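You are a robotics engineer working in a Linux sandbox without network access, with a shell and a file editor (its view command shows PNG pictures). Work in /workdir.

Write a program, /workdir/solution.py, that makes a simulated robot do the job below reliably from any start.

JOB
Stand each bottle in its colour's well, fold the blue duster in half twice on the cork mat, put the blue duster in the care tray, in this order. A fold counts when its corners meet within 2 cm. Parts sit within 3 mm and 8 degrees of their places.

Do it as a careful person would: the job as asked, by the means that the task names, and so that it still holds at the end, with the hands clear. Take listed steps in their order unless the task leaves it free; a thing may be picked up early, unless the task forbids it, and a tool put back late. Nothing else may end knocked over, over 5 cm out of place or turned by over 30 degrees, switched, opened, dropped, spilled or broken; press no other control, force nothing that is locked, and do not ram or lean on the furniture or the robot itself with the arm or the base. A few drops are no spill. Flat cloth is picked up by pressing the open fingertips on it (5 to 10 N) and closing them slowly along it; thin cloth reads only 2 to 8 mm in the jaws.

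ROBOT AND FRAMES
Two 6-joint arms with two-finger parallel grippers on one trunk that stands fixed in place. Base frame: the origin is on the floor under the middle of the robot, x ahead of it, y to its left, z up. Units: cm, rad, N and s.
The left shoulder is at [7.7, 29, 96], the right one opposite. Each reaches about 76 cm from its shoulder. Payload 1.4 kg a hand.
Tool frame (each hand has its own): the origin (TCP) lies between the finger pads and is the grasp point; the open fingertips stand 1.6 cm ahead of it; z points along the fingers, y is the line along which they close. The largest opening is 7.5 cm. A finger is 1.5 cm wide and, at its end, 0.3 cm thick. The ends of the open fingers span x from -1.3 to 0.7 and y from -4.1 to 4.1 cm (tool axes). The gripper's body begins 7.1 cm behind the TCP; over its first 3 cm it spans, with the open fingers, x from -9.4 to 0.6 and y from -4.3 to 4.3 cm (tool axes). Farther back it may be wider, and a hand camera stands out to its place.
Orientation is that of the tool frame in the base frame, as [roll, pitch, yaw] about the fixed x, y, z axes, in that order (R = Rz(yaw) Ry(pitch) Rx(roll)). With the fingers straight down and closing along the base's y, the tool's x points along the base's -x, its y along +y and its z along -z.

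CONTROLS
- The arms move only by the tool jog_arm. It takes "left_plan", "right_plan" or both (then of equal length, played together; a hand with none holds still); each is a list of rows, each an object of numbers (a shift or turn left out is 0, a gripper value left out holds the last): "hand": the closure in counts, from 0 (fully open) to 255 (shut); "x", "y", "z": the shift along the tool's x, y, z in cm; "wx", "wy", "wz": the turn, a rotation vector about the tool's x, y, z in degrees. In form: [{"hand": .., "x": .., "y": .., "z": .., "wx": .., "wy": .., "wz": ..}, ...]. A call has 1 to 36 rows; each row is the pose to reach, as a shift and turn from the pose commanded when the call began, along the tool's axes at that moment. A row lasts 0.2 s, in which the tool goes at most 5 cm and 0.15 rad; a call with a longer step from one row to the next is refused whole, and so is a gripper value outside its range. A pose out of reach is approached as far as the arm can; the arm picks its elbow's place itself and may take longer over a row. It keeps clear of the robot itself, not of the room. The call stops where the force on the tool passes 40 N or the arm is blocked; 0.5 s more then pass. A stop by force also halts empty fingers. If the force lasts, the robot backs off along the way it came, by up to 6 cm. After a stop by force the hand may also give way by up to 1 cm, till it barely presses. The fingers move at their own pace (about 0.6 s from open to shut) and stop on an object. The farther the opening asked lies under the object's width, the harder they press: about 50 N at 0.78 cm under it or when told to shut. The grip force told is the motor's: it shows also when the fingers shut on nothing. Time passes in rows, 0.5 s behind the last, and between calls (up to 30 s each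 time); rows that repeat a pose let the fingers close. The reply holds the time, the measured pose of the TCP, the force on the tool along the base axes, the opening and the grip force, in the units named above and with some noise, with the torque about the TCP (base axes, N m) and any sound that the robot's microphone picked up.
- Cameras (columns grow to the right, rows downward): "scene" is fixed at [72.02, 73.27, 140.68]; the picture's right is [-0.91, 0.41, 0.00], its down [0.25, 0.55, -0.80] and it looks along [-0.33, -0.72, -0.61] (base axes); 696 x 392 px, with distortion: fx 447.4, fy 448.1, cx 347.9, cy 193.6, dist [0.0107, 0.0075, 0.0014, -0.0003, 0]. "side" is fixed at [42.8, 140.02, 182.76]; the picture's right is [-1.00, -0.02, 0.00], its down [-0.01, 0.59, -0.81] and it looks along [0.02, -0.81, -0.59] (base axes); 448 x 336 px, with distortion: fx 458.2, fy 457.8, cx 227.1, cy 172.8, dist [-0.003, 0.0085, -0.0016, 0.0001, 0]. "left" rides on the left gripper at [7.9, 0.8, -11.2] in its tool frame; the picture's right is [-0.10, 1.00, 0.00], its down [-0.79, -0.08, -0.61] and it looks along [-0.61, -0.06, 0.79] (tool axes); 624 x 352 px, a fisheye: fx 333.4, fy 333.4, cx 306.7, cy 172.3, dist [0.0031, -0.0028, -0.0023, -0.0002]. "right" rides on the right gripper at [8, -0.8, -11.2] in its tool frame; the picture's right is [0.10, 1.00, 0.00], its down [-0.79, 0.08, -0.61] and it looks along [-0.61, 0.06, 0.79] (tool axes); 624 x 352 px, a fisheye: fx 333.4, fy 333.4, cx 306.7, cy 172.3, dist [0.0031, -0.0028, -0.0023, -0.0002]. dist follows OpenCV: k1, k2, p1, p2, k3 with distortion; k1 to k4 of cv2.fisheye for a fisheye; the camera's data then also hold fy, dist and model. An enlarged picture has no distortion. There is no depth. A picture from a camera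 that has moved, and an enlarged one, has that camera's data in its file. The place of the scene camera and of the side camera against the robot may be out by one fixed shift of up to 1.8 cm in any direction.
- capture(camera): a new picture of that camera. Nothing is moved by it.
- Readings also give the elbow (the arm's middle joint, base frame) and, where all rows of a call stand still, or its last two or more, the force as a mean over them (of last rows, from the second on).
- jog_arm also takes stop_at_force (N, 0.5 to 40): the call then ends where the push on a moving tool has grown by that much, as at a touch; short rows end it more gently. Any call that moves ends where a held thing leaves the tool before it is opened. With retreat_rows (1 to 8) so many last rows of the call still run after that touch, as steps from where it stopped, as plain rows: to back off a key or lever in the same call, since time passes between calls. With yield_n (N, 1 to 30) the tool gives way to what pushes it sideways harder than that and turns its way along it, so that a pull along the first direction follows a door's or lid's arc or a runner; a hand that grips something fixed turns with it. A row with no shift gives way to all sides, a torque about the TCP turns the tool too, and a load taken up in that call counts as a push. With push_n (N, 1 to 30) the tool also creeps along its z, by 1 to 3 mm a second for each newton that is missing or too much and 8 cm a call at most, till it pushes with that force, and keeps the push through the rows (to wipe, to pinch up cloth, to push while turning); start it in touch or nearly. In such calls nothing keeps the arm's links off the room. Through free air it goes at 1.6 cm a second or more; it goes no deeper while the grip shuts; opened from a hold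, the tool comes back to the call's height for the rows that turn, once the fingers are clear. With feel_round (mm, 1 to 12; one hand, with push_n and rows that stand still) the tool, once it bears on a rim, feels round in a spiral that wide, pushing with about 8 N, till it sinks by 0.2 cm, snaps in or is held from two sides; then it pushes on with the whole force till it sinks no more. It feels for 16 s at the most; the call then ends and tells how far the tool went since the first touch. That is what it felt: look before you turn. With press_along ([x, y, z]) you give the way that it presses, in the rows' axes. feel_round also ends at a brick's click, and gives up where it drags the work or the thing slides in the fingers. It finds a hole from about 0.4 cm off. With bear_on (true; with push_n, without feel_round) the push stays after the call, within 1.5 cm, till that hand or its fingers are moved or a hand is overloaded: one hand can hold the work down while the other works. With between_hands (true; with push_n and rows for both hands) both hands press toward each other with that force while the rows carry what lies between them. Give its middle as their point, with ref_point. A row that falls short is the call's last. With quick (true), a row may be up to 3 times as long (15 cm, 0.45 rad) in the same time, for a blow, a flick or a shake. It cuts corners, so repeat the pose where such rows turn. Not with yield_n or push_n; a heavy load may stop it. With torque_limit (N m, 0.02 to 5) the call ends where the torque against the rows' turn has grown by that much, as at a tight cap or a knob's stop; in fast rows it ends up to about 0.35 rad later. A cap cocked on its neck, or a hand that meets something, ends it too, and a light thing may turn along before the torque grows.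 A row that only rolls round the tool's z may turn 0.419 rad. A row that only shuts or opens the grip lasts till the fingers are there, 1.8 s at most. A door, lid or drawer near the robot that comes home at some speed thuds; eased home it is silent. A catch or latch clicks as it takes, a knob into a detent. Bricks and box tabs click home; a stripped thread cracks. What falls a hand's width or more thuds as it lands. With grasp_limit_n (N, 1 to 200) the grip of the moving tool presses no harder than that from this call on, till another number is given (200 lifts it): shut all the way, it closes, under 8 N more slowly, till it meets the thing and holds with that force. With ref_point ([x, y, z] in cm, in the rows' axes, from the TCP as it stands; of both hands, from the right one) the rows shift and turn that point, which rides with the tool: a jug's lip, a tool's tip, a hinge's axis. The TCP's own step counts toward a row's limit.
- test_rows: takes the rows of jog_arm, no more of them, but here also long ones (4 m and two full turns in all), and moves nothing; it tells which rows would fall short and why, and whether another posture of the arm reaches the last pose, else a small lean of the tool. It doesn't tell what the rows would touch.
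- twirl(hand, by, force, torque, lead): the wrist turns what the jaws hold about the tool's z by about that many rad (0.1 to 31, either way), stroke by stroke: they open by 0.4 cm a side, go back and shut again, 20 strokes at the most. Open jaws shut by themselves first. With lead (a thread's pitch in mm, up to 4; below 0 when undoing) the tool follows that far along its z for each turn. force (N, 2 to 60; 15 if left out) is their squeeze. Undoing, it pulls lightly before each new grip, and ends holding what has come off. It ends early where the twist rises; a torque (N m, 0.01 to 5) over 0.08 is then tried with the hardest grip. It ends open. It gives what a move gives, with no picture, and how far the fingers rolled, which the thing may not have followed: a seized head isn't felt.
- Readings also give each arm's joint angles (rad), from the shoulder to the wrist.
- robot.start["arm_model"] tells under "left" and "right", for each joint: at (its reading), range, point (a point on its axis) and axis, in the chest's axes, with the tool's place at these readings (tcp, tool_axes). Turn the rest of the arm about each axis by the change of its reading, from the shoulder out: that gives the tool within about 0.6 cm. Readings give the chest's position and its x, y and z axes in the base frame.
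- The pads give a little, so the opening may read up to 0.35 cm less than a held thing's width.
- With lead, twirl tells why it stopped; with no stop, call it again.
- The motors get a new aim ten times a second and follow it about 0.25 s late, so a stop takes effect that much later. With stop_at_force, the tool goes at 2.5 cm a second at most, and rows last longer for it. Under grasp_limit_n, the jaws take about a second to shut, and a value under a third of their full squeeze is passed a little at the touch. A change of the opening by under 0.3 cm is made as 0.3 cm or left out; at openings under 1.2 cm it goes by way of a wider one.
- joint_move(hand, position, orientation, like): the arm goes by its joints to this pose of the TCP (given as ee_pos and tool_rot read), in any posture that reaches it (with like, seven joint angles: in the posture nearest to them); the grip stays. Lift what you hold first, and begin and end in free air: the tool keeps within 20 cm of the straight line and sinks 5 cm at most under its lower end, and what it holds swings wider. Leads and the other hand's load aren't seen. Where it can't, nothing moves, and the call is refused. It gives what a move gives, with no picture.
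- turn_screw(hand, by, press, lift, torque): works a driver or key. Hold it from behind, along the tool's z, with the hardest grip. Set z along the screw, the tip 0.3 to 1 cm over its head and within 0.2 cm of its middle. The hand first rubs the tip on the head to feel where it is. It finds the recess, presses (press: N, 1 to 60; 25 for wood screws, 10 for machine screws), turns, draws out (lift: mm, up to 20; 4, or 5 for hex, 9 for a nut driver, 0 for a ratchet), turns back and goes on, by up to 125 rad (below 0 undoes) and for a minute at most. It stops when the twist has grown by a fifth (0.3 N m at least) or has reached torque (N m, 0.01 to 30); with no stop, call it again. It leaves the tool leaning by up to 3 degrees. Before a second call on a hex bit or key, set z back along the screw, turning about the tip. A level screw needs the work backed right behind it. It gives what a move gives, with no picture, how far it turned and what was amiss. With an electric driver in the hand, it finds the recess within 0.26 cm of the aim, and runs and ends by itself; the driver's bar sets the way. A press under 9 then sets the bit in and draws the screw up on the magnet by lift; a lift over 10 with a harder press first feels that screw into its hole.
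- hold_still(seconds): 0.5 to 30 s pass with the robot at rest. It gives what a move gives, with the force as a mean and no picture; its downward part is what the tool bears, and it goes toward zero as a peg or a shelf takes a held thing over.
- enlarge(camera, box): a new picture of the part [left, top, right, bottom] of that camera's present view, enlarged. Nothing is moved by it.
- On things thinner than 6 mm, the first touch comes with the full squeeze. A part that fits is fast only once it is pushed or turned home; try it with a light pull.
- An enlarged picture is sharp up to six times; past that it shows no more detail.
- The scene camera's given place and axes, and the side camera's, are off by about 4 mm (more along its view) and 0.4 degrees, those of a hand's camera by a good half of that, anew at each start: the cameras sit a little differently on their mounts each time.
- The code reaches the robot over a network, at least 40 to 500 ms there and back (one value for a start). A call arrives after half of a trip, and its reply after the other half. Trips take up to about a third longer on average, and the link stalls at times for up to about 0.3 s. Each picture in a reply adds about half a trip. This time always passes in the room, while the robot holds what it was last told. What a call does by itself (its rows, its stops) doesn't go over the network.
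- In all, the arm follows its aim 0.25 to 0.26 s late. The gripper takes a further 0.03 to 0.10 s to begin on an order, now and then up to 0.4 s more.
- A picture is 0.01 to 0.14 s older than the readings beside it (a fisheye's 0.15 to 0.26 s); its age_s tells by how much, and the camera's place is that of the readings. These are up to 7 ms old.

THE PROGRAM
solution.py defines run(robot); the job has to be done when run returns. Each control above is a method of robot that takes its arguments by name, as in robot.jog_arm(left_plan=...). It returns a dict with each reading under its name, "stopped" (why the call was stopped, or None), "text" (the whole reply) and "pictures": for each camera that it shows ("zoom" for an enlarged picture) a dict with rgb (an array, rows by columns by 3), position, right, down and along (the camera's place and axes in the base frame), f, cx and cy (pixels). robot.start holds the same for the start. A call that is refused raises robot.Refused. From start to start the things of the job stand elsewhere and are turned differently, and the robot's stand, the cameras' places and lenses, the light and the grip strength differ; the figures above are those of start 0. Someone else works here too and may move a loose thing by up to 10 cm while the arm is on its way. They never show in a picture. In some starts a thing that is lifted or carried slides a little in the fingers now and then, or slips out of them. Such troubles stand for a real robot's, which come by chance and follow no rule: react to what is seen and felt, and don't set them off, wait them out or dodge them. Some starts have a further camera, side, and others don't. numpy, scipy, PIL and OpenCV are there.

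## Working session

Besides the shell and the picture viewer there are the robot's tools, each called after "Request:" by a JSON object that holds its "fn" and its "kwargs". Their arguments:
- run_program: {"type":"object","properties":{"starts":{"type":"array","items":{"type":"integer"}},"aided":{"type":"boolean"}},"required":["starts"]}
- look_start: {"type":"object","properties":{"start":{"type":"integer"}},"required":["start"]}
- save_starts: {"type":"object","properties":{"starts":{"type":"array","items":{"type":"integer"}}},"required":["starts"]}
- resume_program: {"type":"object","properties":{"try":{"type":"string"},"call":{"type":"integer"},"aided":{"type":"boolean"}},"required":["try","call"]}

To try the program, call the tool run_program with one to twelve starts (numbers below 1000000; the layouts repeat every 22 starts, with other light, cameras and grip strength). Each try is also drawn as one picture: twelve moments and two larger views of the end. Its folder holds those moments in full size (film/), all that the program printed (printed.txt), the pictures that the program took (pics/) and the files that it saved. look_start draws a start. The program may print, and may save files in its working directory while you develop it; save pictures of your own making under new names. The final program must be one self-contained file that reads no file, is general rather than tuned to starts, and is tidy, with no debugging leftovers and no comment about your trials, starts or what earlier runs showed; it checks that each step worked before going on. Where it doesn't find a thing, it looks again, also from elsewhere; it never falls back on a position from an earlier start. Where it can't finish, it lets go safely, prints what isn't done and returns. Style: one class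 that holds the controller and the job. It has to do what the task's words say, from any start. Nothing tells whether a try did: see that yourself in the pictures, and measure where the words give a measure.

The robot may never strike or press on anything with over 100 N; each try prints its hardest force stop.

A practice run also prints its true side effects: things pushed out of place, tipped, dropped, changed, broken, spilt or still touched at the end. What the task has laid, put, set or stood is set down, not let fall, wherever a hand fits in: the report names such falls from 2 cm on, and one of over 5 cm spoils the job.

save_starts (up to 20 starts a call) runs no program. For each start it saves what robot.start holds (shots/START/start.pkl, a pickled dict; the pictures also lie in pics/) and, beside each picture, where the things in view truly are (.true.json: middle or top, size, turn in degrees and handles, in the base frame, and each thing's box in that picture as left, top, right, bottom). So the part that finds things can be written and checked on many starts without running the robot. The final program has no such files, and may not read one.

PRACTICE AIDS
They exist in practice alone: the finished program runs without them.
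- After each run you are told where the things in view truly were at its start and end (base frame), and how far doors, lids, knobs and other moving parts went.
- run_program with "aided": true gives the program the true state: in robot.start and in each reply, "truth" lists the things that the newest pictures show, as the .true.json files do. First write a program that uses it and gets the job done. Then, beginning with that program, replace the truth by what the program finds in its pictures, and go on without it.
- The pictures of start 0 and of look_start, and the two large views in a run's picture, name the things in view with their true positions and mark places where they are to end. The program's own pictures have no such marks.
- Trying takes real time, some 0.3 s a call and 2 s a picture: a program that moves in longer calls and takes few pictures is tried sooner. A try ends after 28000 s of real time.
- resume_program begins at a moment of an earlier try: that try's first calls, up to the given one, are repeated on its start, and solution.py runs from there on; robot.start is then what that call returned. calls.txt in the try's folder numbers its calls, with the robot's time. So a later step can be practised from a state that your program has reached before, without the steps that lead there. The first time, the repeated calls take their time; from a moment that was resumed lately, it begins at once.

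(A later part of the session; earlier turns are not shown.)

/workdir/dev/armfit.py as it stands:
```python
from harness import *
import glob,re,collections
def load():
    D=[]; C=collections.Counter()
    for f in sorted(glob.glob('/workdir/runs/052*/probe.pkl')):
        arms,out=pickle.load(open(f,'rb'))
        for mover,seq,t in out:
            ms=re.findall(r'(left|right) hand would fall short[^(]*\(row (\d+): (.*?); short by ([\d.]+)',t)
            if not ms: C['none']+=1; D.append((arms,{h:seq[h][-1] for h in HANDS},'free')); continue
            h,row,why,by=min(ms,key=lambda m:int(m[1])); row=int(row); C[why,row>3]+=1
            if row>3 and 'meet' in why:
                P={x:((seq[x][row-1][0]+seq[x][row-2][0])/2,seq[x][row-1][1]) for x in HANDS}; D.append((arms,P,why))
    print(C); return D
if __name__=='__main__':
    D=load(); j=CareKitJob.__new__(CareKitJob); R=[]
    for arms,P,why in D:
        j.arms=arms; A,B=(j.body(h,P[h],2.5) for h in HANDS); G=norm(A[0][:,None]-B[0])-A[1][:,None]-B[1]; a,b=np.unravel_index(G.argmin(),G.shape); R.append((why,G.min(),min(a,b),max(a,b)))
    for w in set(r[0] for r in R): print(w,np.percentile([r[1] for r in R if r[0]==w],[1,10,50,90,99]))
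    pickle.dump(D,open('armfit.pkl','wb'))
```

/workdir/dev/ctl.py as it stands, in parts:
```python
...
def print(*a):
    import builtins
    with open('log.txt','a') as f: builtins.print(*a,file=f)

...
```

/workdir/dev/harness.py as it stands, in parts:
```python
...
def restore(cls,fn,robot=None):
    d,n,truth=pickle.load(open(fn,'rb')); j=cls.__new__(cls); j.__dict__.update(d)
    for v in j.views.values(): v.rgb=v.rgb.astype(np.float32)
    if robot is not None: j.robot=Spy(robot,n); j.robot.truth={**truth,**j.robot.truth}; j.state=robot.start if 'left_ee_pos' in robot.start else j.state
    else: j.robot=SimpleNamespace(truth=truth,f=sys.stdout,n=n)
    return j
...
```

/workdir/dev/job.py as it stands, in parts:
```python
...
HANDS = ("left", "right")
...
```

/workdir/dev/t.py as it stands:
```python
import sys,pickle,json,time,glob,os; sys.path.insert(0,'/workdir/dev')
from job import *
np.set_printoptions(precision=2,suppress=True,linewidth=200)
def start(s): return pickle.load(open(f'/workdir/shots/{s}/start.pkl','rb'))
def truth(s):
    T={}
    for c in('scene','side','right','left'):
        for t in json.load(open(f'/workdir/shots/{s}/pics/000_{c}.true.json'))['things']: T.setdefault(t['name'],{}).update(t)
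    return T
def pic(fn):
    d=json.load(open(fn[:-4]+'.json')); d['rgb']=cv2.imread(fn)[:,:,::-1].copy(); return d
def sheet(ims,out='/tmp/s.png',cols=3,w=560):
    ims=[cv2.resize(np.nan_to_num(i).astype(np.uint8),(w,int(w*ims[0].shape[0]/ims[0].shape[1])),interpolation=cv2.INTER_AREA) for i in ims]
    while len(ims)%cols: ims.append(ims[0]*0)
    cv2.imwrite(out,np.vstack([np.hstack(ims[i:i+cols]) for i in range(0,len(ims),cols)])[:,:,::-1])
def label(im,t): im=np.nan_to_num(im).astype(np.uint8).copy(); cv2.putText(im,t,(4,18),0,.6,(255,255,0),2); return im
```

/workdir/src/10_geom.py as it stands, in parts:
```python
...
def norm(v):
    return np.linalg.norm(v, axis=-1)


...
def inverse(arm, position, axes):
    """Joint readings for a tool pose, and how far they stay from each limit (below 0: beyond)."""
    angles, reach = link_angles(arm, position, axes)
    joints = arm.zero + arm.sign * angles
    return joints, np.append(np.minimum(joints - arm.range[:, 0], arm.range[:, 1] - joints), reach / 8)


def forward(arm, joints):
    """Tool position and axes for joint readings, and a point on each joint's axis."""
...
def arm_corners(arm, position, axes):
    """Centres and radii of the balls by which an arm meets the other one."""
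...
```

View /tmp/s.png

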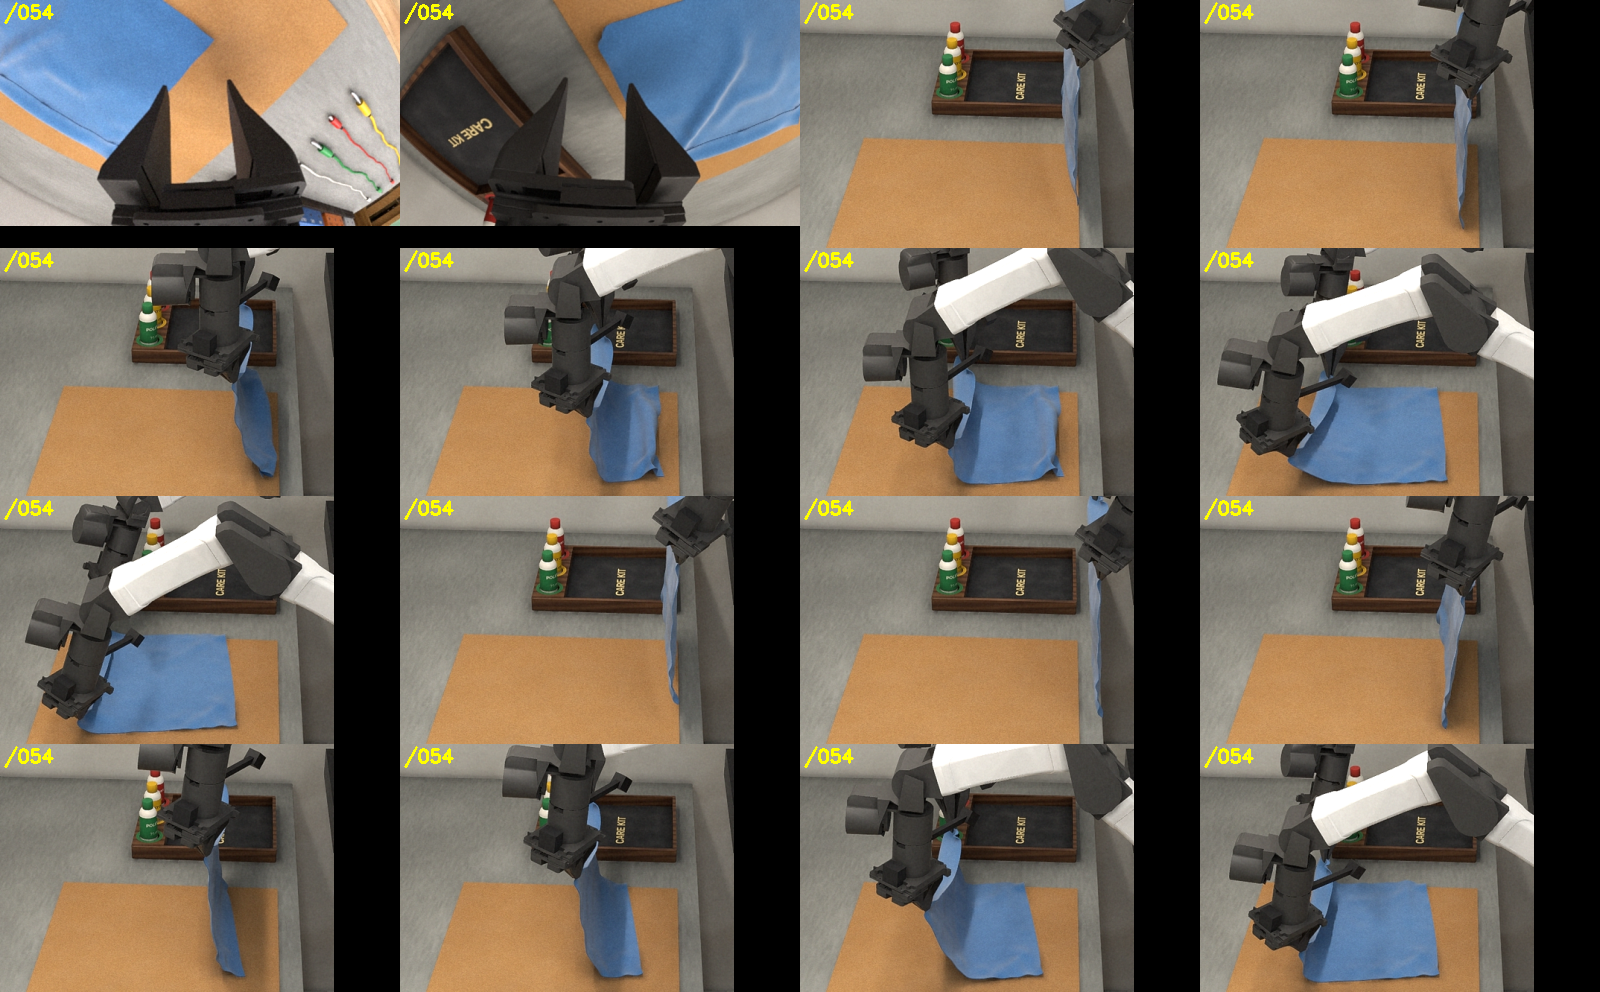

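```bash
cd /workdir; python dev/shorts.py 053 2>&1 | grep -v 'start6\|t6 \|^8 \|rt8\|t19\|^6 \|^19' | cut -c1-190 | head -40; sed -n '/#120 /,/#128 /p' runs/053_start0/log.txt | cut -c1-330
```

```text
start0 97 r ('the arm is stretched', '0.2') [57. 16. 76.] st [47. 20. 24.] q [1.53 0.37 0.39 1.86 0.23] m6 0.01 gap 13.2 21 5
start0 99 r ('the arm is stretched', '1.9') [57. 16. 76.] st [47. 20. 24.] q [1.56 0.29 0.44 1.86 0.23] m6 0.00 gap 13.1 21 5
start0 108 r ("the arm can't take that pose from this posture", '2.1') [ 42.  12. 104.] st [29. 22. 12.] q [0.92 0.31 1.29 1.68 0.6 ] m6 0.00 gap 6.1 11 20
start0 126 r ('the arm would meet the other arm', '2.2') [35.  9. 95.] st [23. 10. 48.] q [0.7  1.03 1.05 1.82 0.13] m3 0.48 gap 5.0 13 25
start0 133 r ('the arm would meet the other arm', '1.6') [32. 11. 91.] st [13. 21. 81.] q [ 0.6   1.33  0.78  1.57 -0.37] m3 0.75 gap 4.8 16 25
start0 143 r ('the arm would meet the other arm', '2.2') [34. 10. 95.] st [21. 12. 50.] q [0.7  1.02 1.04 1.76 0.1 ] m6 0.49 gap 4.5 13 25
start0 149 r ('the arm would meet the other arm', '2.8') [34. 10. 95.] st [21. 12. 50.] q [0.69 1.03 1.03 1.76 0.11] m6 0.50 gap 4.4 13 25
start0 160 r ('the arm would meet the other arm', '2.6') [32. 16. 89.] st [15. 28. 79.] q [ 0.71  1.29  0.59  1.58 -0.29] m6 0.87 gap 2.9 16 25
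start0 270 r ('the arm would meet the other arm', '1.6') [37. 19. 91.] st [27. 25. 52.] q [0.91 0.88 0.72 1.76 0.08] m6 0.33 gap 4.0 13 25
start0 276 r ('the arm would meet the other arm', '1.4') [38. 20. 90.] st [29. 26. 51.] q [0.91 0.94 0.65 1.77 0.1 ] m6 0.39 gap 4.2 13 25
start1 88 l ('the arm would meet the other arm', '0.5') [46. 22. 98.] st [ 11.  -1. -28.] q [ 0.52  1.16  1.27  1.6  -0.25] m3 0.27 gap 4.8 8 21
start2 211 r ('the arm would meet the other arm', '3.1') [37. 23. 88.] st [22. 34. 60.] q [ 0.96  0.94  0.54  1.61 -0.01] m6 0.39 gap 3.1 13 25
start2 217 r ('the arm would meet the other arm', '3.2') [38. 21. 90.] st [33. 25. 39.] q [0.95 0.87 0.66 1.85 0.29] m6 0.31 gap 3.5 13 25
start2 227 r ('the arm would meet the other arm', '2.3') [32.  9. 88.] st [ 7.  8. 96.] q [ 0.78  1.13  1.04  1.61 -0.64] m3 0.49 gap 4.3 16 25
start2 229 r ('the arm would meet the other arm', '2.0') [32.  9. 88.] st [ 7.  8. 96.] q [ 0.78  1.13  1.04  1.61 -0.64] m3 0.49 gap 4.3 16 25
start2 230 r ('the arm would meet the other arm', '2.3') [32.  9. 88.] st [ 7.  8. 96.] q [ 0.78  1.13  1.04  1.61 -0.64] m3 0.49 gap 4.3 16 25
start2 235 r ('the arm would meet the other arm', '0.6') [33.  7. 88.] st [  5.   3. 105.] q [ 0.8   1.09  1.15  1.62 -0.81] m3 0.39 gap 4.8 16 25
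start2 237 r ('the arm would meet the other arm', '2.1') [33.  7. 88.] st [  6.   4. 106.] q [ 0.8   1.09  1.15  1.62 -0.81] m3 0.39 gap 4.8 16 25
start2 238 r ('the arm would meet the other arm', '2.3') [33.  7. 88.] st [  6.   4. 106.] q [ 0.8   1.09  1.15  1.62 -0.81] m3 0.39 gap 4.8 16 25
start2 247 r ('the arm would meet the other arm', '0.9') [33.  7. 89.] st [  6.   3. 105.] q [ 0.8   1.07  1.17  1.63 -0.8 ] m3 0.36 gap 4.8 16 25
start2 249 r ('the arm would meet the other arm', '2.1') [33.  7. 89.] st [  6.   4. 105.] q [ 0.8   1.07  1.17  1.62 -0.8 ] m3 0.36 gap 4.8 16 25
start2 250 r ('the arm would meet the other arm', '2.5') [33.  7. 89.] st [  6.   4. 105.] q [ 0.8   1.07  1.17  1.62 -0.8 ] m3 0.36 gap 4.8 16 25
start2 255 r ('the arm would meet the other arm', '0.9') [33.  7. 89.] st [  6.   3. 104.] q [ 0.8   1.08  1.16  1.62 -0.79] m3 0.38 gap 4.7 16 25
start2 257 r ('the arm would meet the other arm', '2.0') [33.  7. 89.] st [  6.   3. 105.] q [ 0.81  1.07  1.16  1.62 -0.79] m3 0.37 gap 4.7 16 25
start2 258 r ('the arm would meet the other arm', '2.3') [33.  7. 89.] st [  6.   3. 105.] q [ 0.81  1.07  1.16  1.62 -0.79] m3 0.37 gap 4.7 16 25
start2 267 r ('the arm would meet the other arm', '2.6') [33.  8. 88.] st [  6.   7. 106.] q [ 0.79  1.1   1.1   1.6  -0.81] m3 0.44 gap 4.7 16 25
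start2 269 r ('the arm would meet the other arm', '2.1') [33.  8. 88.] st [  6.   7. 106.] q [ 0.79  1.1   1.1   1.6  -0.81] m3 0.44 gap 4.7 16 25
start2 270 r ('the arm would meet the other arm', '2.3') [33.  8. 88.] st [  6.   7. 106.] q [ 0.79  1.1   1.1   1.6  -0.81] m3 0.44 gap 4.7 16 25
start2 275 r ('the arm would meet the other arm', '0.5') [33. 11. 87.] st [  6.  13. 100.] q [ 0.79  1.16  0.94  1.54 -0.71] m3 0.60 gap 4.1 16 25
start2 277 r ('the arm would meet the other arm', '2.1') [33. 11. 87.] st [  6.  13. 100.] q [ 0.79  1.16  0.94  1.54 -0.71] m3 0.60 gap 4.1 16 25
start2 278 r ('the arm would meet the other arm', '2.4') [33. 11. 87.] st [  6.  13. 100.] q [ 0.79  1.16  0.94  1.54 -0.71] m3 0.60 gap 4.1 16 25
start2 287 r ('the arm would meet the other arm', '1.5') [32. 14. 85.] st [ 7. 21. 93.] q [ 0.8   1.24  0.72  1.5  -0.55] m6 0.80 gap 3.3 16 25
start2 289 r ('the arm would meet the other arm', '2.1') [32. 14. 85.] st [ 7. 21. 93.] q [ 0.8   1.24  0.72  1.5  -0.55] m6 0.80 gap 3.3 16 25
start2 290 r ('the arm would meet the other arm', '1.9') [32. 14. 85.] st [ 7. 21. 93.] q [ 0.8   1.24  0.72  1.5  -0.55] m6 0.80 gap 3.3 16 25
start2 295 r ('the arm would meet the other arm', '1.0') [32. 14. 85.] st [ 7. 21. 96.] q [ 0.8   1.24  0.72  1.5  -0.6 ] m6 0.79 gap 3.3 16 25
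start2 297 r ('the arm would meet the other arm', '1.9') [32. 14. 85.] st [ 7. 21. 96.] q [ 0.81  1.24  0.72  1.5  -0.6 ] m6 0.78 gap 3.3 16 25
start2 298 r ('the arm would meet the other arm', '2.4') [32. 14. 85.] st [ 7. 21. 96.] q [ 0.81  1.24  0.72  1.5  -0.6 ] m6 0.78 gap 3.3 16 25
start4 194 l ('the arm would meet the other arm', '1.9') [38. 23. 99.] st [10. -0. -8.] q [0.22 1.51 1.24 1.6  0.06] m3 0.30 gap 3.4 8 21
start9 143 r ('the arm would meet the other arm', '1.0') [36. 12. 94.] st [24. 15. 40.] q [0.72 1.03 0.92 1.77 0.25] m6 0.50 gap 4.0 13 24
start9 149 r ('the arm would meet the other arm', '1.3') [36. 12. 94.] st [25. 15. 33.] q [0.72 1.04 0.92 1.78 0.36] m6 0.51 gap 4.1 13 24
  #120 t219.4 jog_arm n=2  r [27.2, -27.1, 97.03] F[-0.2, -0.2, 0.3] w7.5
  #121 t224.1 jog_arm n=18  l [59.59, 18.45, 79.29] F[2.6, -0.9, -0.9] w0.29
  #122 t226.8 jog_arm n=8  r [28.47, -7.05, 103.33] F[-0.1, 0.8, 0.1] w7.5
  #123 enlarge scene
  #124 enlarge side
  #125 capture right
MAP 125 area 278.08 hidden 1.20
TRUE corners ((-12.60, -4.10, 0.10), (5.40, -2.30, 2.90), (-10.60, -11.60, 0.10), (-25.20, -1.40, 0.00)) open 0.36 top 80.20 sides [18.3 18.7 17.8 12.9] n 125
BOX 0 left [-23.65  -7.92] -10.01 [28.04 11.74] 0.85
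stances {left: [ 6. -1. 66.], right: [36. 15. 22.]} 0.01 14.53
  #126 t233.3 jog_arm n=12  r [34.64, 9.3, 94.72] F[-0.5, 0.5, -1.1] w4.2 SHORT right(row 7: the arm would meet the other arm; short by 2.2 cm and 0.035 rad)
  #127 capture right
seen right [0.6 0.6] 0.78 0.75
PINCH False right w4.2
  #128 t237.5 jog_arm n=8  r [28.63, -6.17, 103.08] F[-0.1, 0.6, 0.6] w7.5
```

```bash
cd /workdir; cat dev/armfit3.py | head -40; cat dev/armchk.py; python - <<'E'
import sys; sys.path.insert(0,'dev')
from harness import *
j=restore(Dev,'runs/053_start0/ck219.pkl'); print(j.arms['left'].links, j.arms['left'].base, j.arms['left'].shoulder)
E
```

```text
from armfit import *
D=pickle.load(open('armfit.pkl','rb')); D=[d for d in D if 'body' not in d[2]]
def frames(arm,p,ax):
    a=link_angles(arm,p,ax)[0]; wrist=p-ax@arm.hand
    F3=turn(UP*a[0])@turn([0,a[1]+a[2],0]); F4=F3@turn([0,a[3],0]); F5=F4@turn([-a[4],0,0]); j4=wrist-F4[:,2]*arm.links[2]
    return [(p,ax),(wrist,F5),(wrist,F4),(j4,F3)]
arm=D[0][0]['left']; print(arm.hand,arm.links); f=frames(arm,*D[0][1]['left']); print((f[1][1].T@f[0][1]).round(2))
O=np.array([[[f[0] for f in frames(a[h],*P[h])] for h in HANDS] for a,P,w in D]); A=np.array([[[f[1] for f in frames(a[h],*P[h])] for h in HANDS] for a,P,w in D]); free=np.array([w=='free' for a,P,w in D])
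# frame, mirrored, x,y,z,r
B0=[(0,1,0,3.5,0.5,1.0),(0,1,-1,3.5,-2.8,1.3),(0,1,-2.3,4.6,-7.7,1.6),(0,1,-5.3,4.6,-7.7,1.6),(0,1,-8.2,4.8,-7.2,1.6),(0,1,-7.3,1.5,-8.3,2.2),(0,1,-1.6,1.5,-8.3,2.1),(0,0,-4.4,0,-12.5,2.8),(0,0,-4.6,0,-15.6,3),(0,0,2,0,-12,1.0),(0,0,5.3,0,-12.3,1.0),(0,0,8.6,0,-12.2,1.4),
 (1,0,-1,0,-1.4,3),(2,0,-7,0,0,3.3),(2,0,-6.5,0,-2.5,3.1),(2,0,1,0,-1.2,2.6),(3,0,0,0,0.5,4.7),(3,0,0,0,-4,3.8),(3,0,0,0,-9,2.8),(3,0,0,0,-14,2.8),(3,0,0,0,-19,3.5)]
def gaps(x,idx,soft=0):
    b=x.reshape(-1,4); fr=np.array([q[0] for q in B0]); mir=np.array([q[1] for q in B0],bool); b=b*np.where(mir[:,None],1,[1,0,1,1])
    b=np.r_[b,b[mir]*[1,-1,1,1]]; fr=np.r_[fr,fr[mir]]
    C=(O[idx][:,:,fr]+np.einsum('nhbij,bj->nhbi',A[idx][:,:,fr],b[:,:3])).astype(np.float32)
    C-=C[:,:1,:1]; d2=(C[:,0]**2).sum(-1)[:,:,None]+(C[:,1]**2).sum(-1)[:,None]-2*C[:,0]@C[:,1].transpose(0,2,1)
    G=(np.sqrt(np.maximum(d2,0))-b[:,3][:,None]-b[:,3]).reshape(len(C),-1); m=G.min(1)
    return m-soft*np.log(np.exp(-(G-m[:,None])/soft).sum(1)) if soft else m
x0=np.array([q[2:] for q in B0],float).ravel(); x=x0.copy(); rng=np.random.default_rng(0); tr=rng.random(len(D))<.85
for soft in (.2,.08):
    def res(x):
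        g=gaps(x,tr,soft); return np.r_[np.where(free[tr],np.minimum(g-.1,0),g),np.tile([.3,.3,.3,1.0],len(B0))*(x-x0)]
    x=least_squares(res,x,diff_step=None,jac=lambda x:np.array([(res(x+.03*e)-res(x-.03*e))/.06 for e in np.eye(len(x))]).T,max_nfev=10,loss='soft_l1',f_scale=.6).x
    for s in (tr,~tr):
        g=gaps(x,s); print(soft,np.percentile(g[~free[s]],[1,10,50,90,99,100]),np.percentile(g[free[s]],[0,1,10,50]))
for q,b in zip(B0,x.reshape(-1,4)): print(q[:2],b.round(1))
np.save('armfit.npy',x)
s=open('armfit3.py').read(); exec(s[:s.index('x0=np')]); x=np.load('armfit.npy').reshape(-1,4); arms=D[0][0]
def balls(h,pose,o):
    F=frames(arms[h],*pose); out=[]
    for i,(q,b) in enumerate(zip(B0,x)):
        y=(b[1]+(o-7.5)/2*(i<5))*q[1]
        for sg in ((1,-1) if q[1] else (1,)): out.append([*(F[q[0]][0]+F[q[0]][1]@[b[0],sg*y,b[2]]),b[3],i])
    return np.array(out)
for d in sorted(glob.glob('/workdir/runs/0[15][18]*')):
    try: calls=pickle.load(open(d+'/calls.pkl','rb'))
    except Exception: continue
    out=[]
    for n,(name,k,rep) in enumerate(calls):
        if name!='jog_arm' or 'left_ee_pos' not in rep: continue
        P={h:(np.array(rep[h+'_ee_pos']),Rotation.from_euler('xyz',rep[h+'_tool_rot']).as_matrix()) for h in HANDS}; g=[]
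        for fixed in (0,1):
            a,b=(balls(h,P[h],7.5 if fixed else rep[h+'_gripper_width']) for h in HANDS); G=norm(a[:,None,:3]-b[:,:3])-a[:,None,3]-b[:,3]; i,m=np.unravel_index(G.argmin(),G.shape); g.append('%.1f'%G.min())
        bad='would meet' in rep['text']
        if bad and float(g[1])<9 or float(g[1])<.7: out.append(f"{'X' if bad else 'ok'}{n}:{g[0]}/{g[1]}({a[i,4]:.0f},{b[m,4]:.0f})")
    if out: print(d[-11:],' '.join(out))
[26.4  25.22  7.4 ] [ 6.01 30.   96.01] 1.999699977496624
```

```bash
cd /workdir; cat > dev/elbow.py <<'E'
from harness import *
import glob
j=restore(Dev,'/workdir/runs/053_start0/ck219.pkl')
for d in sorted(glob.glob('/workdir/runs/053*')):
    calls=pickle.load(open(d+'/calls.pkl','rb')); last=None
    for n,(name,k,rep) in enumerate(calls):
        if name!='jog_arm' or 'would meet' not in rep['text']: continue
        P={h:(np.array(rep[h+'_ee_pos']),Rotation.from_euler('xyz',rep[h+'_tool_rot']).as_matrix()) for h in HANDS}
        mv='right' if 'right_plan' in k else 'left'; st=HANDS[mv=='right' and 0 or mv=='left']
        st='left' if mv=='right' else 'right'
        if last is not None and norm(last-P[mv][0])<1: continue
        last=P[mv][0]
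        A,B=arm_corners(j.arms[mv],*P[mv]),arm_corners(j.arms[st],*P[st]); G=norm(A[0][:,None]-B[0])-A[1][:,None]-B[1]; a,b=np.unravel_index(G.argmin(),G.shape)
        pts=forward(j.arms[st],inverse(j.arms[st],*P[st])[0])[2]
        seg=np.linspace(pts[1],pts[2],11); U=norm(A[0][:,None]-seg)-A[1][:,None]; u=np.unravel_index(U.argmin(),U.shape)
        seg=np.linspace(pts[2],pts[3],11); V=norm(A[0][:,None]-seg)-A[1][:,None]; v=np.unravel_index(V.argmin(),V.shape)
        print(d[-7:],n,mv,'gap %.1f'%G.min(),a,b,'upper %.1f'%U.min(),u[0],u[1],'fore %.1f'%V.min(),v[0],v[1],(A[0][v[0]]-seg[v[1]]).round(1),'elbow',pts[2].round(),rep[st+'_elbow'])
E
cd dev; python elbow.py
```

```text
_start0 126 right gap 3.6 4 27 upper 7.4 4 10 fore 7.0 4 1 [-1.3 -7.1 -2. ] elbow [ 33.  27. 105.] [32.5, 26.5, 105.28]
_start0 133 right gap 3.7 20 27 upper 8.8 20 10 fore 7.7 20 2 [ -1.7 -10.6   1.2] elbow [ 29.  26. 111.] [29.21, 25.9, 111.2]
_start0 143 right gap 3.4 4 27 upper 6.7 4 10 fore 6.5 4 1 [-1.7 -6.6 -1.7] elbow [ 32.  26. 105.] [32.51, 26.42, 105.18]
_start0 160 right gap 2.3 20 27 upper 6.2 20 10 fore 5.8 20 1 [-1.3 -8.7 -1.1] elbow [ 30.  27. 110.] [29.99, 26.98, 110.3]
_start0 270 right gap 3.4 4 27 upper 6.6 4 10 fore 6.5 4 1 [-0.6 -5.6 -4.1] elbow [ 33.  32. 105.] [32.69, 32.19, 105.09]
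_start1 88 left gap 1.1 7 21 upper 31.0 9 10 fore 7.9 8 10 [3.  7.7 1.6] elbow [ 24.  -9. 103.] [23.81, -9.31, 103.39]
_start2 211 right gap 4.4 4 27 upper 5.9 4 9 fore 6.1 4 0 [-0.1 -4.2 -5.2] elbow [ 33.  33. 104.] [33.12, 32.8, 103.91]
_start2 217 right gap 2.1 4 27 upper 6.1 4 10 fore 5.5 4 1 [ 0.8 -5.3 -2.8] elbow [ 33.  33. 104.] [32.99, 32.89, 103.91]
_start2 227 right gap 4.0 20 27 upper 7.4 20 10 fore 7.3 20 1 [ -1.9 -10.2   1.2] elbow [ 33.  27. 105.] [32.78, 27.1, 104.6]
_start2 235 right gap 4.1 20 27 upper 7.6 20 10 fore 7.5 20 1 [ -1.8 -10.4   0.6] elbow [ 33.  27. 105.] [32.78, 27.1, 104.6]
_start2 267 right gap 4.0 20 27 upper 7.5 20 10 fore 7.3 20 1 [ -1.7 -10.3   1. ] elbow [ 33.  27. 105.] [32.59, 27.2, 105.2]
_start2 275 right gap 3.5 20 27 upper 7.2 20 10 fore 7.0 20 1 [ -1.4 -10.    0.1] elbow [ 33.  27. 105.] [32.61, 27.22, 105.11]
_start2 287 right gap 3.0 20 27 upper 6.3 20 10 fore 6.2 20 1 [-2.1 -9.1 -1. ] elbow [ 33.  27. 105.] [32.62, 27.18, 105.09]
_start4 194 left gap 0.6 7 21 upper 29.8 9 10 fore 6.6 8 10 [0.1 7.1 0.5] elbow [ 22.  -9. 106.] [21.89, -8.7, 105.6]
_start8 121 right gap 53.8 27 27 upper 57.8 27 8 fore 57.8 27 2 [ -3.7 -61.6  -3.8] elbow [  6.  30. 122.] [6.41, 30.03, 122.42]
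_start9 143 right gap 1.8 4 27 upper 7.2 4 10 fore 5.7 4 2 [-1.3 -6.  -0.8] elbow [ 33.  27. 105.] [32.62, 26.89, 105.0]
```

```bash
cd /workdir; for s in 0 4 9; do echo == $s; awk '/^BOX/{c++} {if(/^(BOX|stances|TRUE|HUNG|PINCH)/) print c": "$0}' runs/053_start$s/log.txt | sed 's/open.*//' | grep -v '^[0-9]*: PINCH' | cut -c1-150 > /tmp/o$s; done; grep '^[12]:' /tmp/o0; echo; grep '^\(9\|10\):' /tmp/o4; echo;  grep '^[12]:' /tmp/o9; python dev/maps.py 053_start0,053_start9,053_start4 8
```

```text
== 0
== 4
== 9
1: BOX 0 None [ 0.28 -8.61] 3.12 [ 9.24 17.78] 0.75
1: stances {right: [44. 22. 26.]} 0.82 -17.30
1: stances {right: [41. 29. 17.], left: [-0. -0. 78.]} 0.02 78.15
1: HUNG span 33.6 left w0.29 corner1 d2.2 right w0.16 corner3 d2.8
1: TRUE corners ((-5.30, 2.10, 0.10), (6.40, 18.60, 4.00), (4.70, -0.10, 0.10), (6.10, -16.30, 0.10)) 
2: BOX 0 left [  4.37 -14.62] 26.90 [17.77 25.85] 0.70
2: stances {left: [10.  3. 65.], right: [34. 47. 55.]} 3.08 95.19
2: HUNG span 0.0 left w0.29 corner1 d2.4
2: TRUE corners ((-12.60, -4.10, 0.10), (5.40, -2.30, 2.90), (-10.60, -11.60, 0.10), (-25.20, -1.40, 0.00)) 

9: BOX 0 right [-23.12 -22.43] 4.47 [25.94 17.38] 0.71
9: stances {right: [ 39.  20. -31.], left: [   0.   -0. -104.]} 0.00 -103.99
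9: HUNG span 39.0 left w0.24 corner1 d1.5 right w0.17 corner3 d0.8
9: TRUE corners ((-4.70, 1.10, 0.10), (5.50, 22.70, 4.50), (-11.40, 3.60, 0.50), (10.40, -5.50, 1.20)) 
10: BOX 0 left [-11.89   3.99] -36.25 [25.05 23.77] 0.74
10: stances {left: [ 17.   5. -71.], right: [33. 47. 56.]} 2.99 97.15
10: HUNG span 0.0 left w0.22 corner1 d1.4

1: BOX 0 None [  2.12 -16.38] 11.31 [ 6.94 20.98] 0.88
1: stances {right: [34. -2. -3.]} 0.01 -6.01
1: stances {right: [35. -3. -4.], left: [ 0.  0. 69.]} 0.00 68.74
1: HUNG span 34.6 left w0.33 corner1 d1.6 right w0.07 corner3 d0.7
1: TRUE corners ((-7.40, 7.10, 0.10), (8.00, 18.80, 2.60), (8.90, 3.70, 0.10), (11.60, -13.30, 1.70)) 
2: BOX 0 left [-4.66 -8.55] -1.91 [15.37 31.16] 0.71
2: stances {left: [15.  4. 60.], right: [27. 44. 59.]} 1.30 88.44
2: HUNG span 0.0 left w0.33 corner1 d1.8
2: TRUE corners ((-12.10, 5.50, 1.50), (7.20, -3.50, 2.40), (-8.00, -11.50, 2.10), (-20.30, -12.60, 0.10)) 
```

View /tmp/s.png

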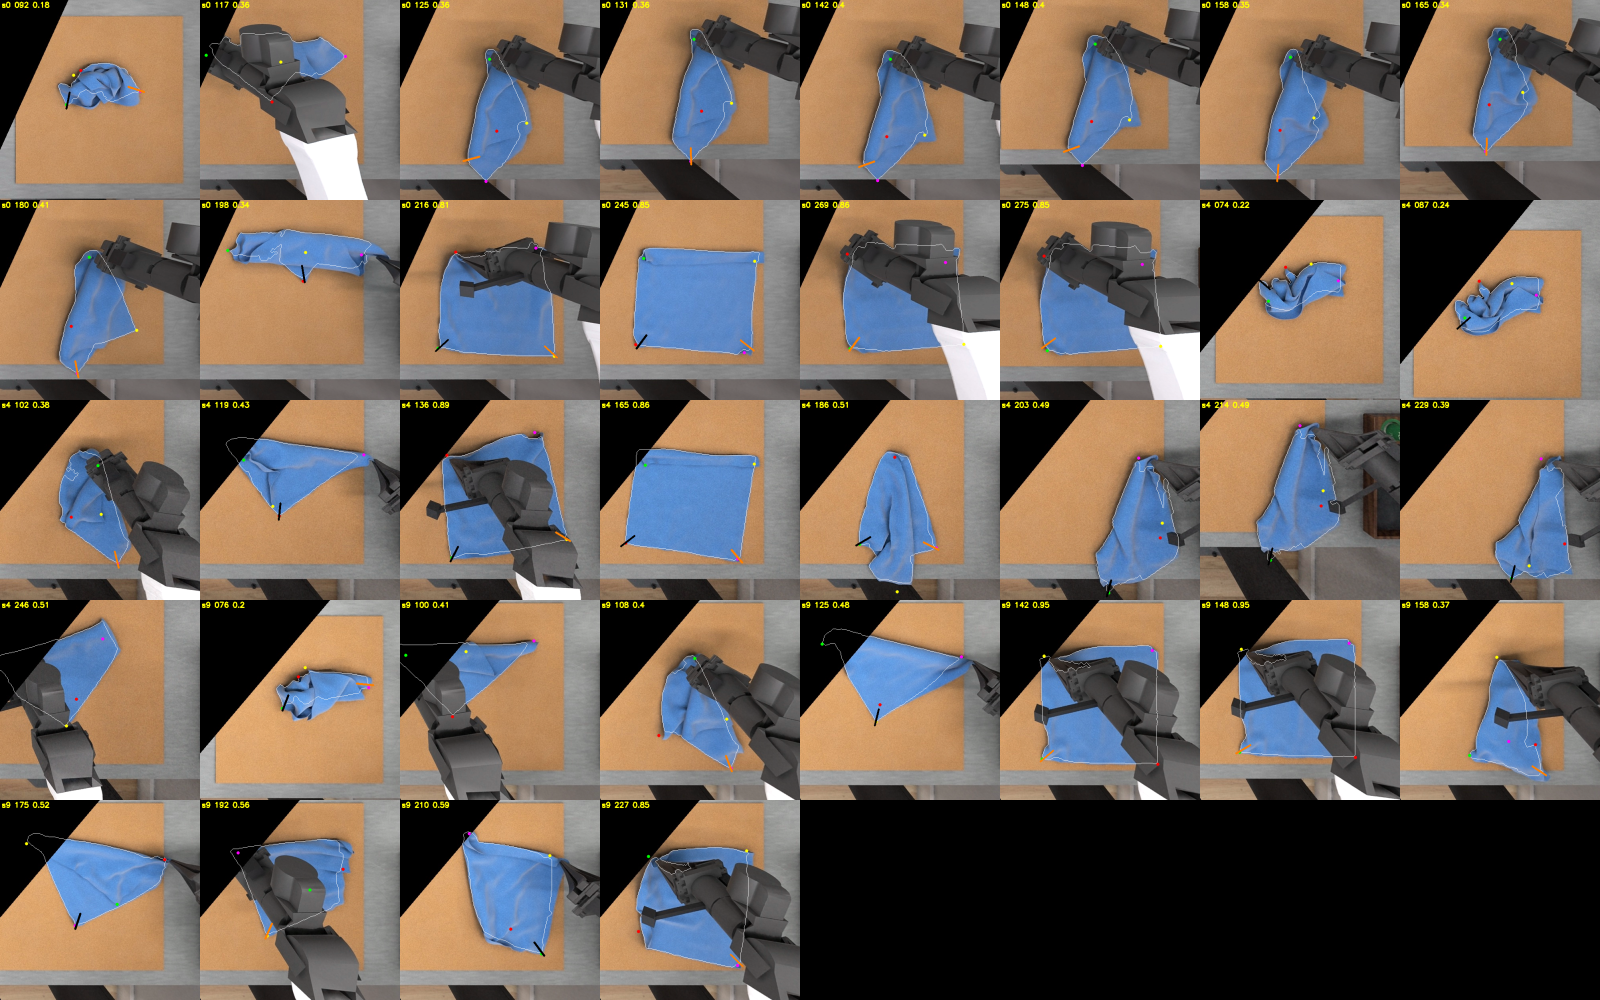

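```bash
cd /workdir; grep -v 'capture\|^step' runs/053_start16/log.txt | sed 's/F\[[^]]*\]//g; s/jog_arm //' | cut -c1-200 | sed -n '4,48p'
```

```text
plans {red: (1.50, 0.45), yellow: (1.46, 0.55), green: (1.46, 0.55)}
  #9 t14.5 n=8  r [33.85, -5.58, 88.62]  w5.98
  #11 t17.3 n=4  r [36.13, -3.17, 80.85]  w5.98
  #12 t18.1 n=1  r [36.22, -2.67, 80.86]  w5.98
  #13 t19.7 n=1 {'grasp_limit_n': 40} r [36.28, -2.59, 80.91]  w3.5
  #14 t20.7 n=2  r [35.91, -2.96, 84.37]  w3.5
  #15 t23.2 n=9  r [51.63, -19.8, 86.37]  w3.5
  #18 t26.3 n=5  r [63.61, -19.98, 85.78]  w3.5
held [ 2.99 -0.08  4.42] [-0.02 -0.    1.  ] 0.88 ring [ 64.48 -19.49  77.11] [ 0.02 -0.1   0.13] 0.47
  #20 t28.4 n=1  r [63.66, -19.93, 85.2]  w3.5
  #21 t29.4 n=2  r [63.8, -19.87, 84.47]  w3.5
  #22 t30.6 n=3  r [63.83, -19.83, 82.91]  w3.5
  #23 t31.8 n=3  r [63.8, -19.75, 81.34]  w3.5
  #24 t32.9 n=1  r [63.91, -19.74, 81.24]  w5.49
  #25 t34.2 n=3  r [59.56, -20.42, 88.21]  w5.49
seated [0.01 0.11 0.16] [-0.01 -0.    1.  ] 0.84
plans {red: (1.20, 0.95), green: (0.91, 0.55)}
  #29 t40.9 n=8  r [37.41, -7.21, 86.78]  w5.98
  #31 t43.8 n=4  r [43.45, -2.72, 82.5]  w5.98
  #32 t44.7 n=1  r [43.35, -2.83, 81.83]  w5.98
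  #33 t46.5 n=1 {'grasp_limit_n': 40} r [43.37, -2.82, 81.82]  w3.5
  #34 t47.5 n=2  r [42.82, -3.13, 85.01]  w3.5
  #35 t50.3 n=10  r [51.08, -27.26, 86.84]  w3.5
held [ 5.33 -0.13  2.79] [ 0.06 -0.    1.  ] 0.83 ring [ 62.96 -27.    77.37] [-1.54  0.04  0.4 ] 0.32
  #39 t54.6 n=4  r [51.02, -27.31, 83.71]  w3.5
  #40 t55.6 n=2  r [50.82, -27.31, 82.39]  w3.5
  #41 t56.6 n=1  r [50.87, -27.29, 82.41]  w5.49
  #42 t57.9 n=3  r [43.81, -29.12, 86.75]  w5.49
  #43 t60.1 n=8  r [33.41, -23.91, 103.21]  w7.49
fallen? [0.96 0.98 0.59] [0.48 0.28 0.46] [ 52.4  -27.    74.27] [ 56.08 -22.75  76.35] [-0.62 -0.79  0.  ]
plans {red: (1.20, 0.95), green: (1.01, 0.85)}
  #47 t68.6 n=8  r [44.88, -27.44, 87.45]  w5.98
fallen? [1.] [1.] [ 53.9  -26.7   74.27] [ 50.9  -29.77  76.35] [0.9  0.43 0.  ]
  #49 t72.2 n=4  r [51.11, -27.54, 81.87]  w5.98
  #50 t74.4 n=1 {'grasp_limit_n': 40} r [51.19, -27.61, 81.82]  w3.46
  #51 t75.5 n=2  r [50.45, -27.64, 85.17]  w3.46
held [4.86 0.2  3.03] [ 0.04 -0.01  1.  ] 0.71 ring [ 63.9  -27.55  76.76] [-0.66 -0.6  -0.22] 0.07
  #53 t78.1 n=3  r [50.52, -27.61, 83.45]  w3.46
  #54 t79.1 n=2  r [50.49, -27.5, 81.81]  w3.46
  #55 t80.1 n=1  r [50.55, -27.58, 81.9]  w5.46
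  #56 t81.4 n=3  r [43.76, -27.79, 86.61]  w5.46
  #57 t83.7 n=8  r [33.12, -23.84, 103.18]  w7.46
fallen? [0.94 0.84 0.85] [0.47 0.42 0.41] [ 52.1  -27.3   74.27] [ 55.48 -23.05  76.35] [-0.62 -0.79  0.  ]
plans {red: (1.20, 0.95), green: (1.01, 0.85)}
  #61 t90.2 n=8  r [44.52, -27.63, 87.28]  w5.98
```

```bash
cd /workdir; grep '^plans\|^held\|^seated\|^fallen\|STOP' runs/053_start16/log.txt | cut -c1-150 | tail -12; echo; echo S6; grep -v 'capture' runs/053_start6/log.txt | sed 's/jog_arm //' | cut -c1-250 | sed -n '4,50p'
```

```text
held [ 4.22 -0.14  3.42] [ 0.02 -0.01  1.  ] 0.85 ring [ 63.61 -12.08  77.34] [-0.79  0.12  0.37] 0.40
fallen? [1.   0.95 0.58] [0.32 0.49 0.61] [ 52.4  -12.    74.27] [57.49 -9.48 76.35] [-0.9  -0.44  0.  ]
plans {green: (1.01, 0.85)}
fallen? [1.] [0.76] [ 53.6  -11.1   74.27] [61.24 -2.6  76.35] [ 0.51 -0.86  0.  ]
held [ 4.44 -0.12  3.45] [0.04 0.02 1.  ] 0.83 ring [ 66.37 -11.84  76.63] [ 1.91  0.35 -0.34] 0.44
fallen? [1.   0.93 0.63] [0.33 0.42 0.57] [ 52.1  -12.3   74.27] [57.19 -9.78 76.35] [-0.9  -0.44  0.  ]
plans {green: (1.04, 0.55)}
fallen? [1.] [0.83] [ 52.7  -11.7   74.27] [64.18 -7.62 75.75] [0.83 0.56 0.  ]
held [3.24 0.21 5.13] [0.01 0.01 1.  ] 0.87 ring [ 65.   -12.02  76.99] [0.55 0.17 0.01] 0.55
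held [2.86 0.19 5.08] [0.01 0.01 1.  ] 0.88 ring [ 64.98 -11.93  76.82] [ 0.58  0.27 -0.15] 0.55
held [2.95 0.21 5.09] [0.01 0.01 1.  ] 0.91 ring [ 64.75 -12.01  76.59] [ 0.34  0.18 -0.38] 0.53
seated [-0.21 -0.12 -0.26] [ 0.01 -0.01  1.  ] 0.83

S6
plans {red: (1.46, 0.55), yellow: (1.50, 0.45), green: (1.50, 0.45)}
  #9 t15.4 n=8  r [27.4, -14.25, 87.05] F[0.6, 0.0, -0.7] w6.0
  #11 t18.1 n=4  r [30.97, -11.73, 79.58] F[-0.8, -0.4, -1.0] w6.0
  #12 t19.7 n=1 {'grasp_limit_n': 40} r [31.07, -11.72, 79.62] F[-1.3, 0.2, 0.3] w3.5
  #13 t21.2 n=2  r [30.84, -11.95, 83.45] F[0.8, -0.2, -1.8] w3.46
  #14 t24.3 n=12  r [42.27, -31.85, 85.1] F[-1.2, 9.0, 0.7] w3.46
  #17 t27.9 n=8  r [45.77, -51.04, 86.47] F[-7.3, 12.3, 0.7] w3.54
  #20 t30.3 n=7  r [46.38, -50.09, 85.81] F[0.0, -1.3, -0.5] w3.55 STOP stopped in row 2 (right hand): the force on the tool passed its limit at 40 N (the readings are from after the stop); the commanded pose is now the measured one
held [3.77 0.45 3.89] [ 0.36 -0.08  0.93] 0.43 ring [ 60.52 -51.28  77.72] [-0.5  -0.78  0.59] 0.42
  #22 t35.5 n=20  r [58.64, -51.08, 83.47] F[-2.9, 0.9, 0.1] w3.5
step 1.40 [-1.91 -1.32  0.83]
  #23 t36.8 n=1  r [59.75, -51.05, 86.89] F[0.0, 0.5, -0.7] w3.49
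  #24 t38.5 n=5  r [49.38, -49.35, 84.54] F[-1.3, 0.9, -0.5] w3.48
  #27 t41.6 n=5  r [60.56, -49.16, 84.81] F[-3.4, 1.0, -1.1] w3.48
held [5.32 0.16 2.23] [ 0.51 -0.19  0.84] 0.43 ring [ 61.34 -51.23  77.44] [ 0.31 -0.73  0.3 ] 0.18
  #29 t43.6 n=4  r [61.37, -50.17, 83.28] F[0.4, 0.2, 0.8] w3.48
step 1.40 [-0.49  0.04  0.65]
  #30 t44.3 n=1  r [61.9, -50.31, 83.77] F[-1.1, -0.2, 1.1] w3.46
step 0.30 [ 0.33 -0.18  1.11]
  #31 t45.1 n=1  r [61.9, -50.48, 83.69] F[-3.5, 0.8, 1.2] w3.46
step 0.70 [ 0.35 -0.32  1.03]
  #32 t45.9 n=1  r [61.72, -50.18, 83.28] F[-2.8, -0.7, 1.0] w3.46
step 0.63 [0.06 0.04 0.63]
  #33 t47.0 n=3  r [62.18, -50.33, 82.6] F[-1.3, -1.6, 1.0] w3.46
step -1.00 [ 0.63 -0.17 -0.05]
  #34 t48.1 n=2  r [62.01, -50.32, 82.14] F[-2.4, -0.3, 2.5] w3.46
step -1.00 [ 0.46 -0.19 -0.51]
  #35 t48.9 n=1  r [60.74, -49.83, 82.56] F[0.1, 0.2, -2.8] w3.46
  #36 t50.5 n=5  r [49.29, -49.53, 84.86] F[1.7, -1.2, -1.9] w3.46
  #39 t53.7 n=5  r [60.94, -49.29, 84.87] F[-2.8, 0.7, -0.9] w3.46
held [ 5.43 -0.74  1.42] [ 0.62 -0.05  0.78] 0.28 ring [ 55.02 -56.51  77.13] [-6. -6.  0.] 0.00
  #41 t55.8 n=5  r [48.87, -49.43, 83.94] F[1.6, -0.5, -1.5] w3.46
held [ 5.71 -0.33 -0.47] [ 0.78 -0.15  0.61] 0.24 ring [ 62.25 -51.29  77.55] [ 1.23 -0.79  0.42] 0.07
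  #45 t59.6 n=6  r [45.65, -49.06, 81.54] F[-0.9, 1.2, 0.0] w3.46
  #46 t61.0 n=3  r [45.41, -49.22, 81.45] F[0.7, 0.6, 1.9] w3.46 STOP stopped in row 3 (right hand): the force on the tool passed its limit at 44 N (the readings are from after the stop); the commanded pose is now the measured one
  #47 t62.0 n=1  r [45.41, -49.21, 81.45] F[-1.7, 0.3, 1.9] w5.47
  #48 t62.9 n=3  r [42.91, -48.6, 81.77] F[0.3, 0.6, -0.2] w5.47 SHORT right(row 2: joint 4 at its end (1 is at the shoulder); short by 3.0 cm and 0.017 rad)
  #49 t65.9 n=12  r [30.66, -36.54, 103.15] F[-1.2, -0.5, -1.0] w7.47
fallen? [0.24 0.27 0.61] [1.   1.   0.84] [ 44.82 -48.91  74.43] [ 40.58 -47.41  76.51] [ 0.91 -0.42  0.  ]
  #53 t72.8 n=8  r [48.35, -47.09, 87.62] F[-5.1, 11.0, 4.9] w5.88
fallen? [0.79] [0.66] [ 46.02 -50.41  74.43] [ 42.91 -47.66  76.51] [ 0.74 -0.67  0.  ]
  #55 t76.1 n=8  r [31.7, -38.43, 100.09] F[0.1, -0.9, 0.1] w7.5
fallen? [0.13 0.3  0.5 ] [1.   0.99 0.85] [ 44.82 -49.21  74.43] [ 40.58 -47.71  76.51] [ 0.91 -0.42  0.  ]
  #59 t81.9 n=8  r [47.81, -47.02, 87.32] F[-4.1, 11.3, 5.8] w5.98
fallen? [0.77] [1.] [ 45.12 -50.41  74.43] [ 40.88 -48.31  76.51] [ 0.91 -0.42  0.  ]
  #61 t84.1 n=5  r [48.1, -47.29, 86.92] F[2.8, 0.2, 1.3] w3.21 STOP stopped in row 2 (right hand): the arm was blocked; the commanded pose is now the measured one LEANT the right forearm leant on something, up to 21 N
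  #62 t85.2 n=2  r [49.53, -48.29, 85.13] F[-0.2, 0.3, 0.5] w3.21 STOP stopped in row 2 (right hand): the arm was blocked; the commanded pose is now the measured one LEANT the right forearm leant on something, up to 12 N
```

```bash
cd /workdir; ls runs/053_start6/pics | grep png | sort -n | head -30 | tr '\n' ' '; cat dev/t.py; python - <<'E'
import sys; sys.path.insert(0,'dev')
from t import *
fs=sorted(glob.glob('runs/053_start6/pics/*.png'),key=lambda f:int(os.path.basename(f).split('_')[0]))
fs=[f for f in fs if int(os.path.basename(f).split('_')[0])<32]
fs=[f for f in fs if 'scene' in f or 'side' in f][-6:]+[f for f in fs if 'right' in f][-3:]
sheet([label(pic(f)['rgb'].copy(),os.path.basename(f)) for f in fs],cols=3,w=533)
E
```

```text
000_left.png 000_right.png 000_scene.png 000_side.png 002_left.png 003_right.png 006_left.png 007_right.png 008_scene.png 009_side.png 012_right.png 018_scene.png 019_side.png 021_scene.png 022_side.png 024_right.png 029_scene.png 030_side.png 032_right.png 043_scene.png 044_side.png 046_right.png 049_scene.png 050_side.png 051_right.png 058_right.png 060_scene.png 061_side.png 064_right.png 066_right.png import sys,pickle,json,time,glob,os; sys.path.insert(0,'/workdir/dev')
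from job import *
np.set_printoptions(precision=2,suppress=True,linewidth=200)
def start(s): return pickle.load(open(f'/workdir/shots/{s}/start.pkl','rb'))
def truth(s):
    T={}
    for c in('scene','side','right','left'):
        for t in json.load(open(f'/workdir/shots/{s}/pics/000_{c}.true.json'))['things']: T.setdefault(t['name'],{}).update(t)
    return T
def pic(fn):
    d=json.load(open(fn[:-4]+'.json')); d['rgb']=cv2.imread(fn)[:,:,::-1].copy(); return d
def sheet(ims,out='/tmp/s.png',cols=3,w=560):
    ims=[cv2.resize(np.nan_to_num(i).astype(np.uint8),(w,int(w*ims[0].shape[0]/ims[0].shape[1])),interpolation=cv2.INTER_AREA) for i in ims]
    while len(ims)%cols: ims.append(ims[0]*0)
    cv2.imwrite(out,np.vstack([np.hstack(ims[i:i+cols]) for i in range(0,len(ims),cols)])[:,:,::-1])
def label(im,t): im=np.nan_to_num(im).astype(np.uint8).copy(); cv2.putText(im,t,(4,18),0,.6,(255,255,0),2); return im
```

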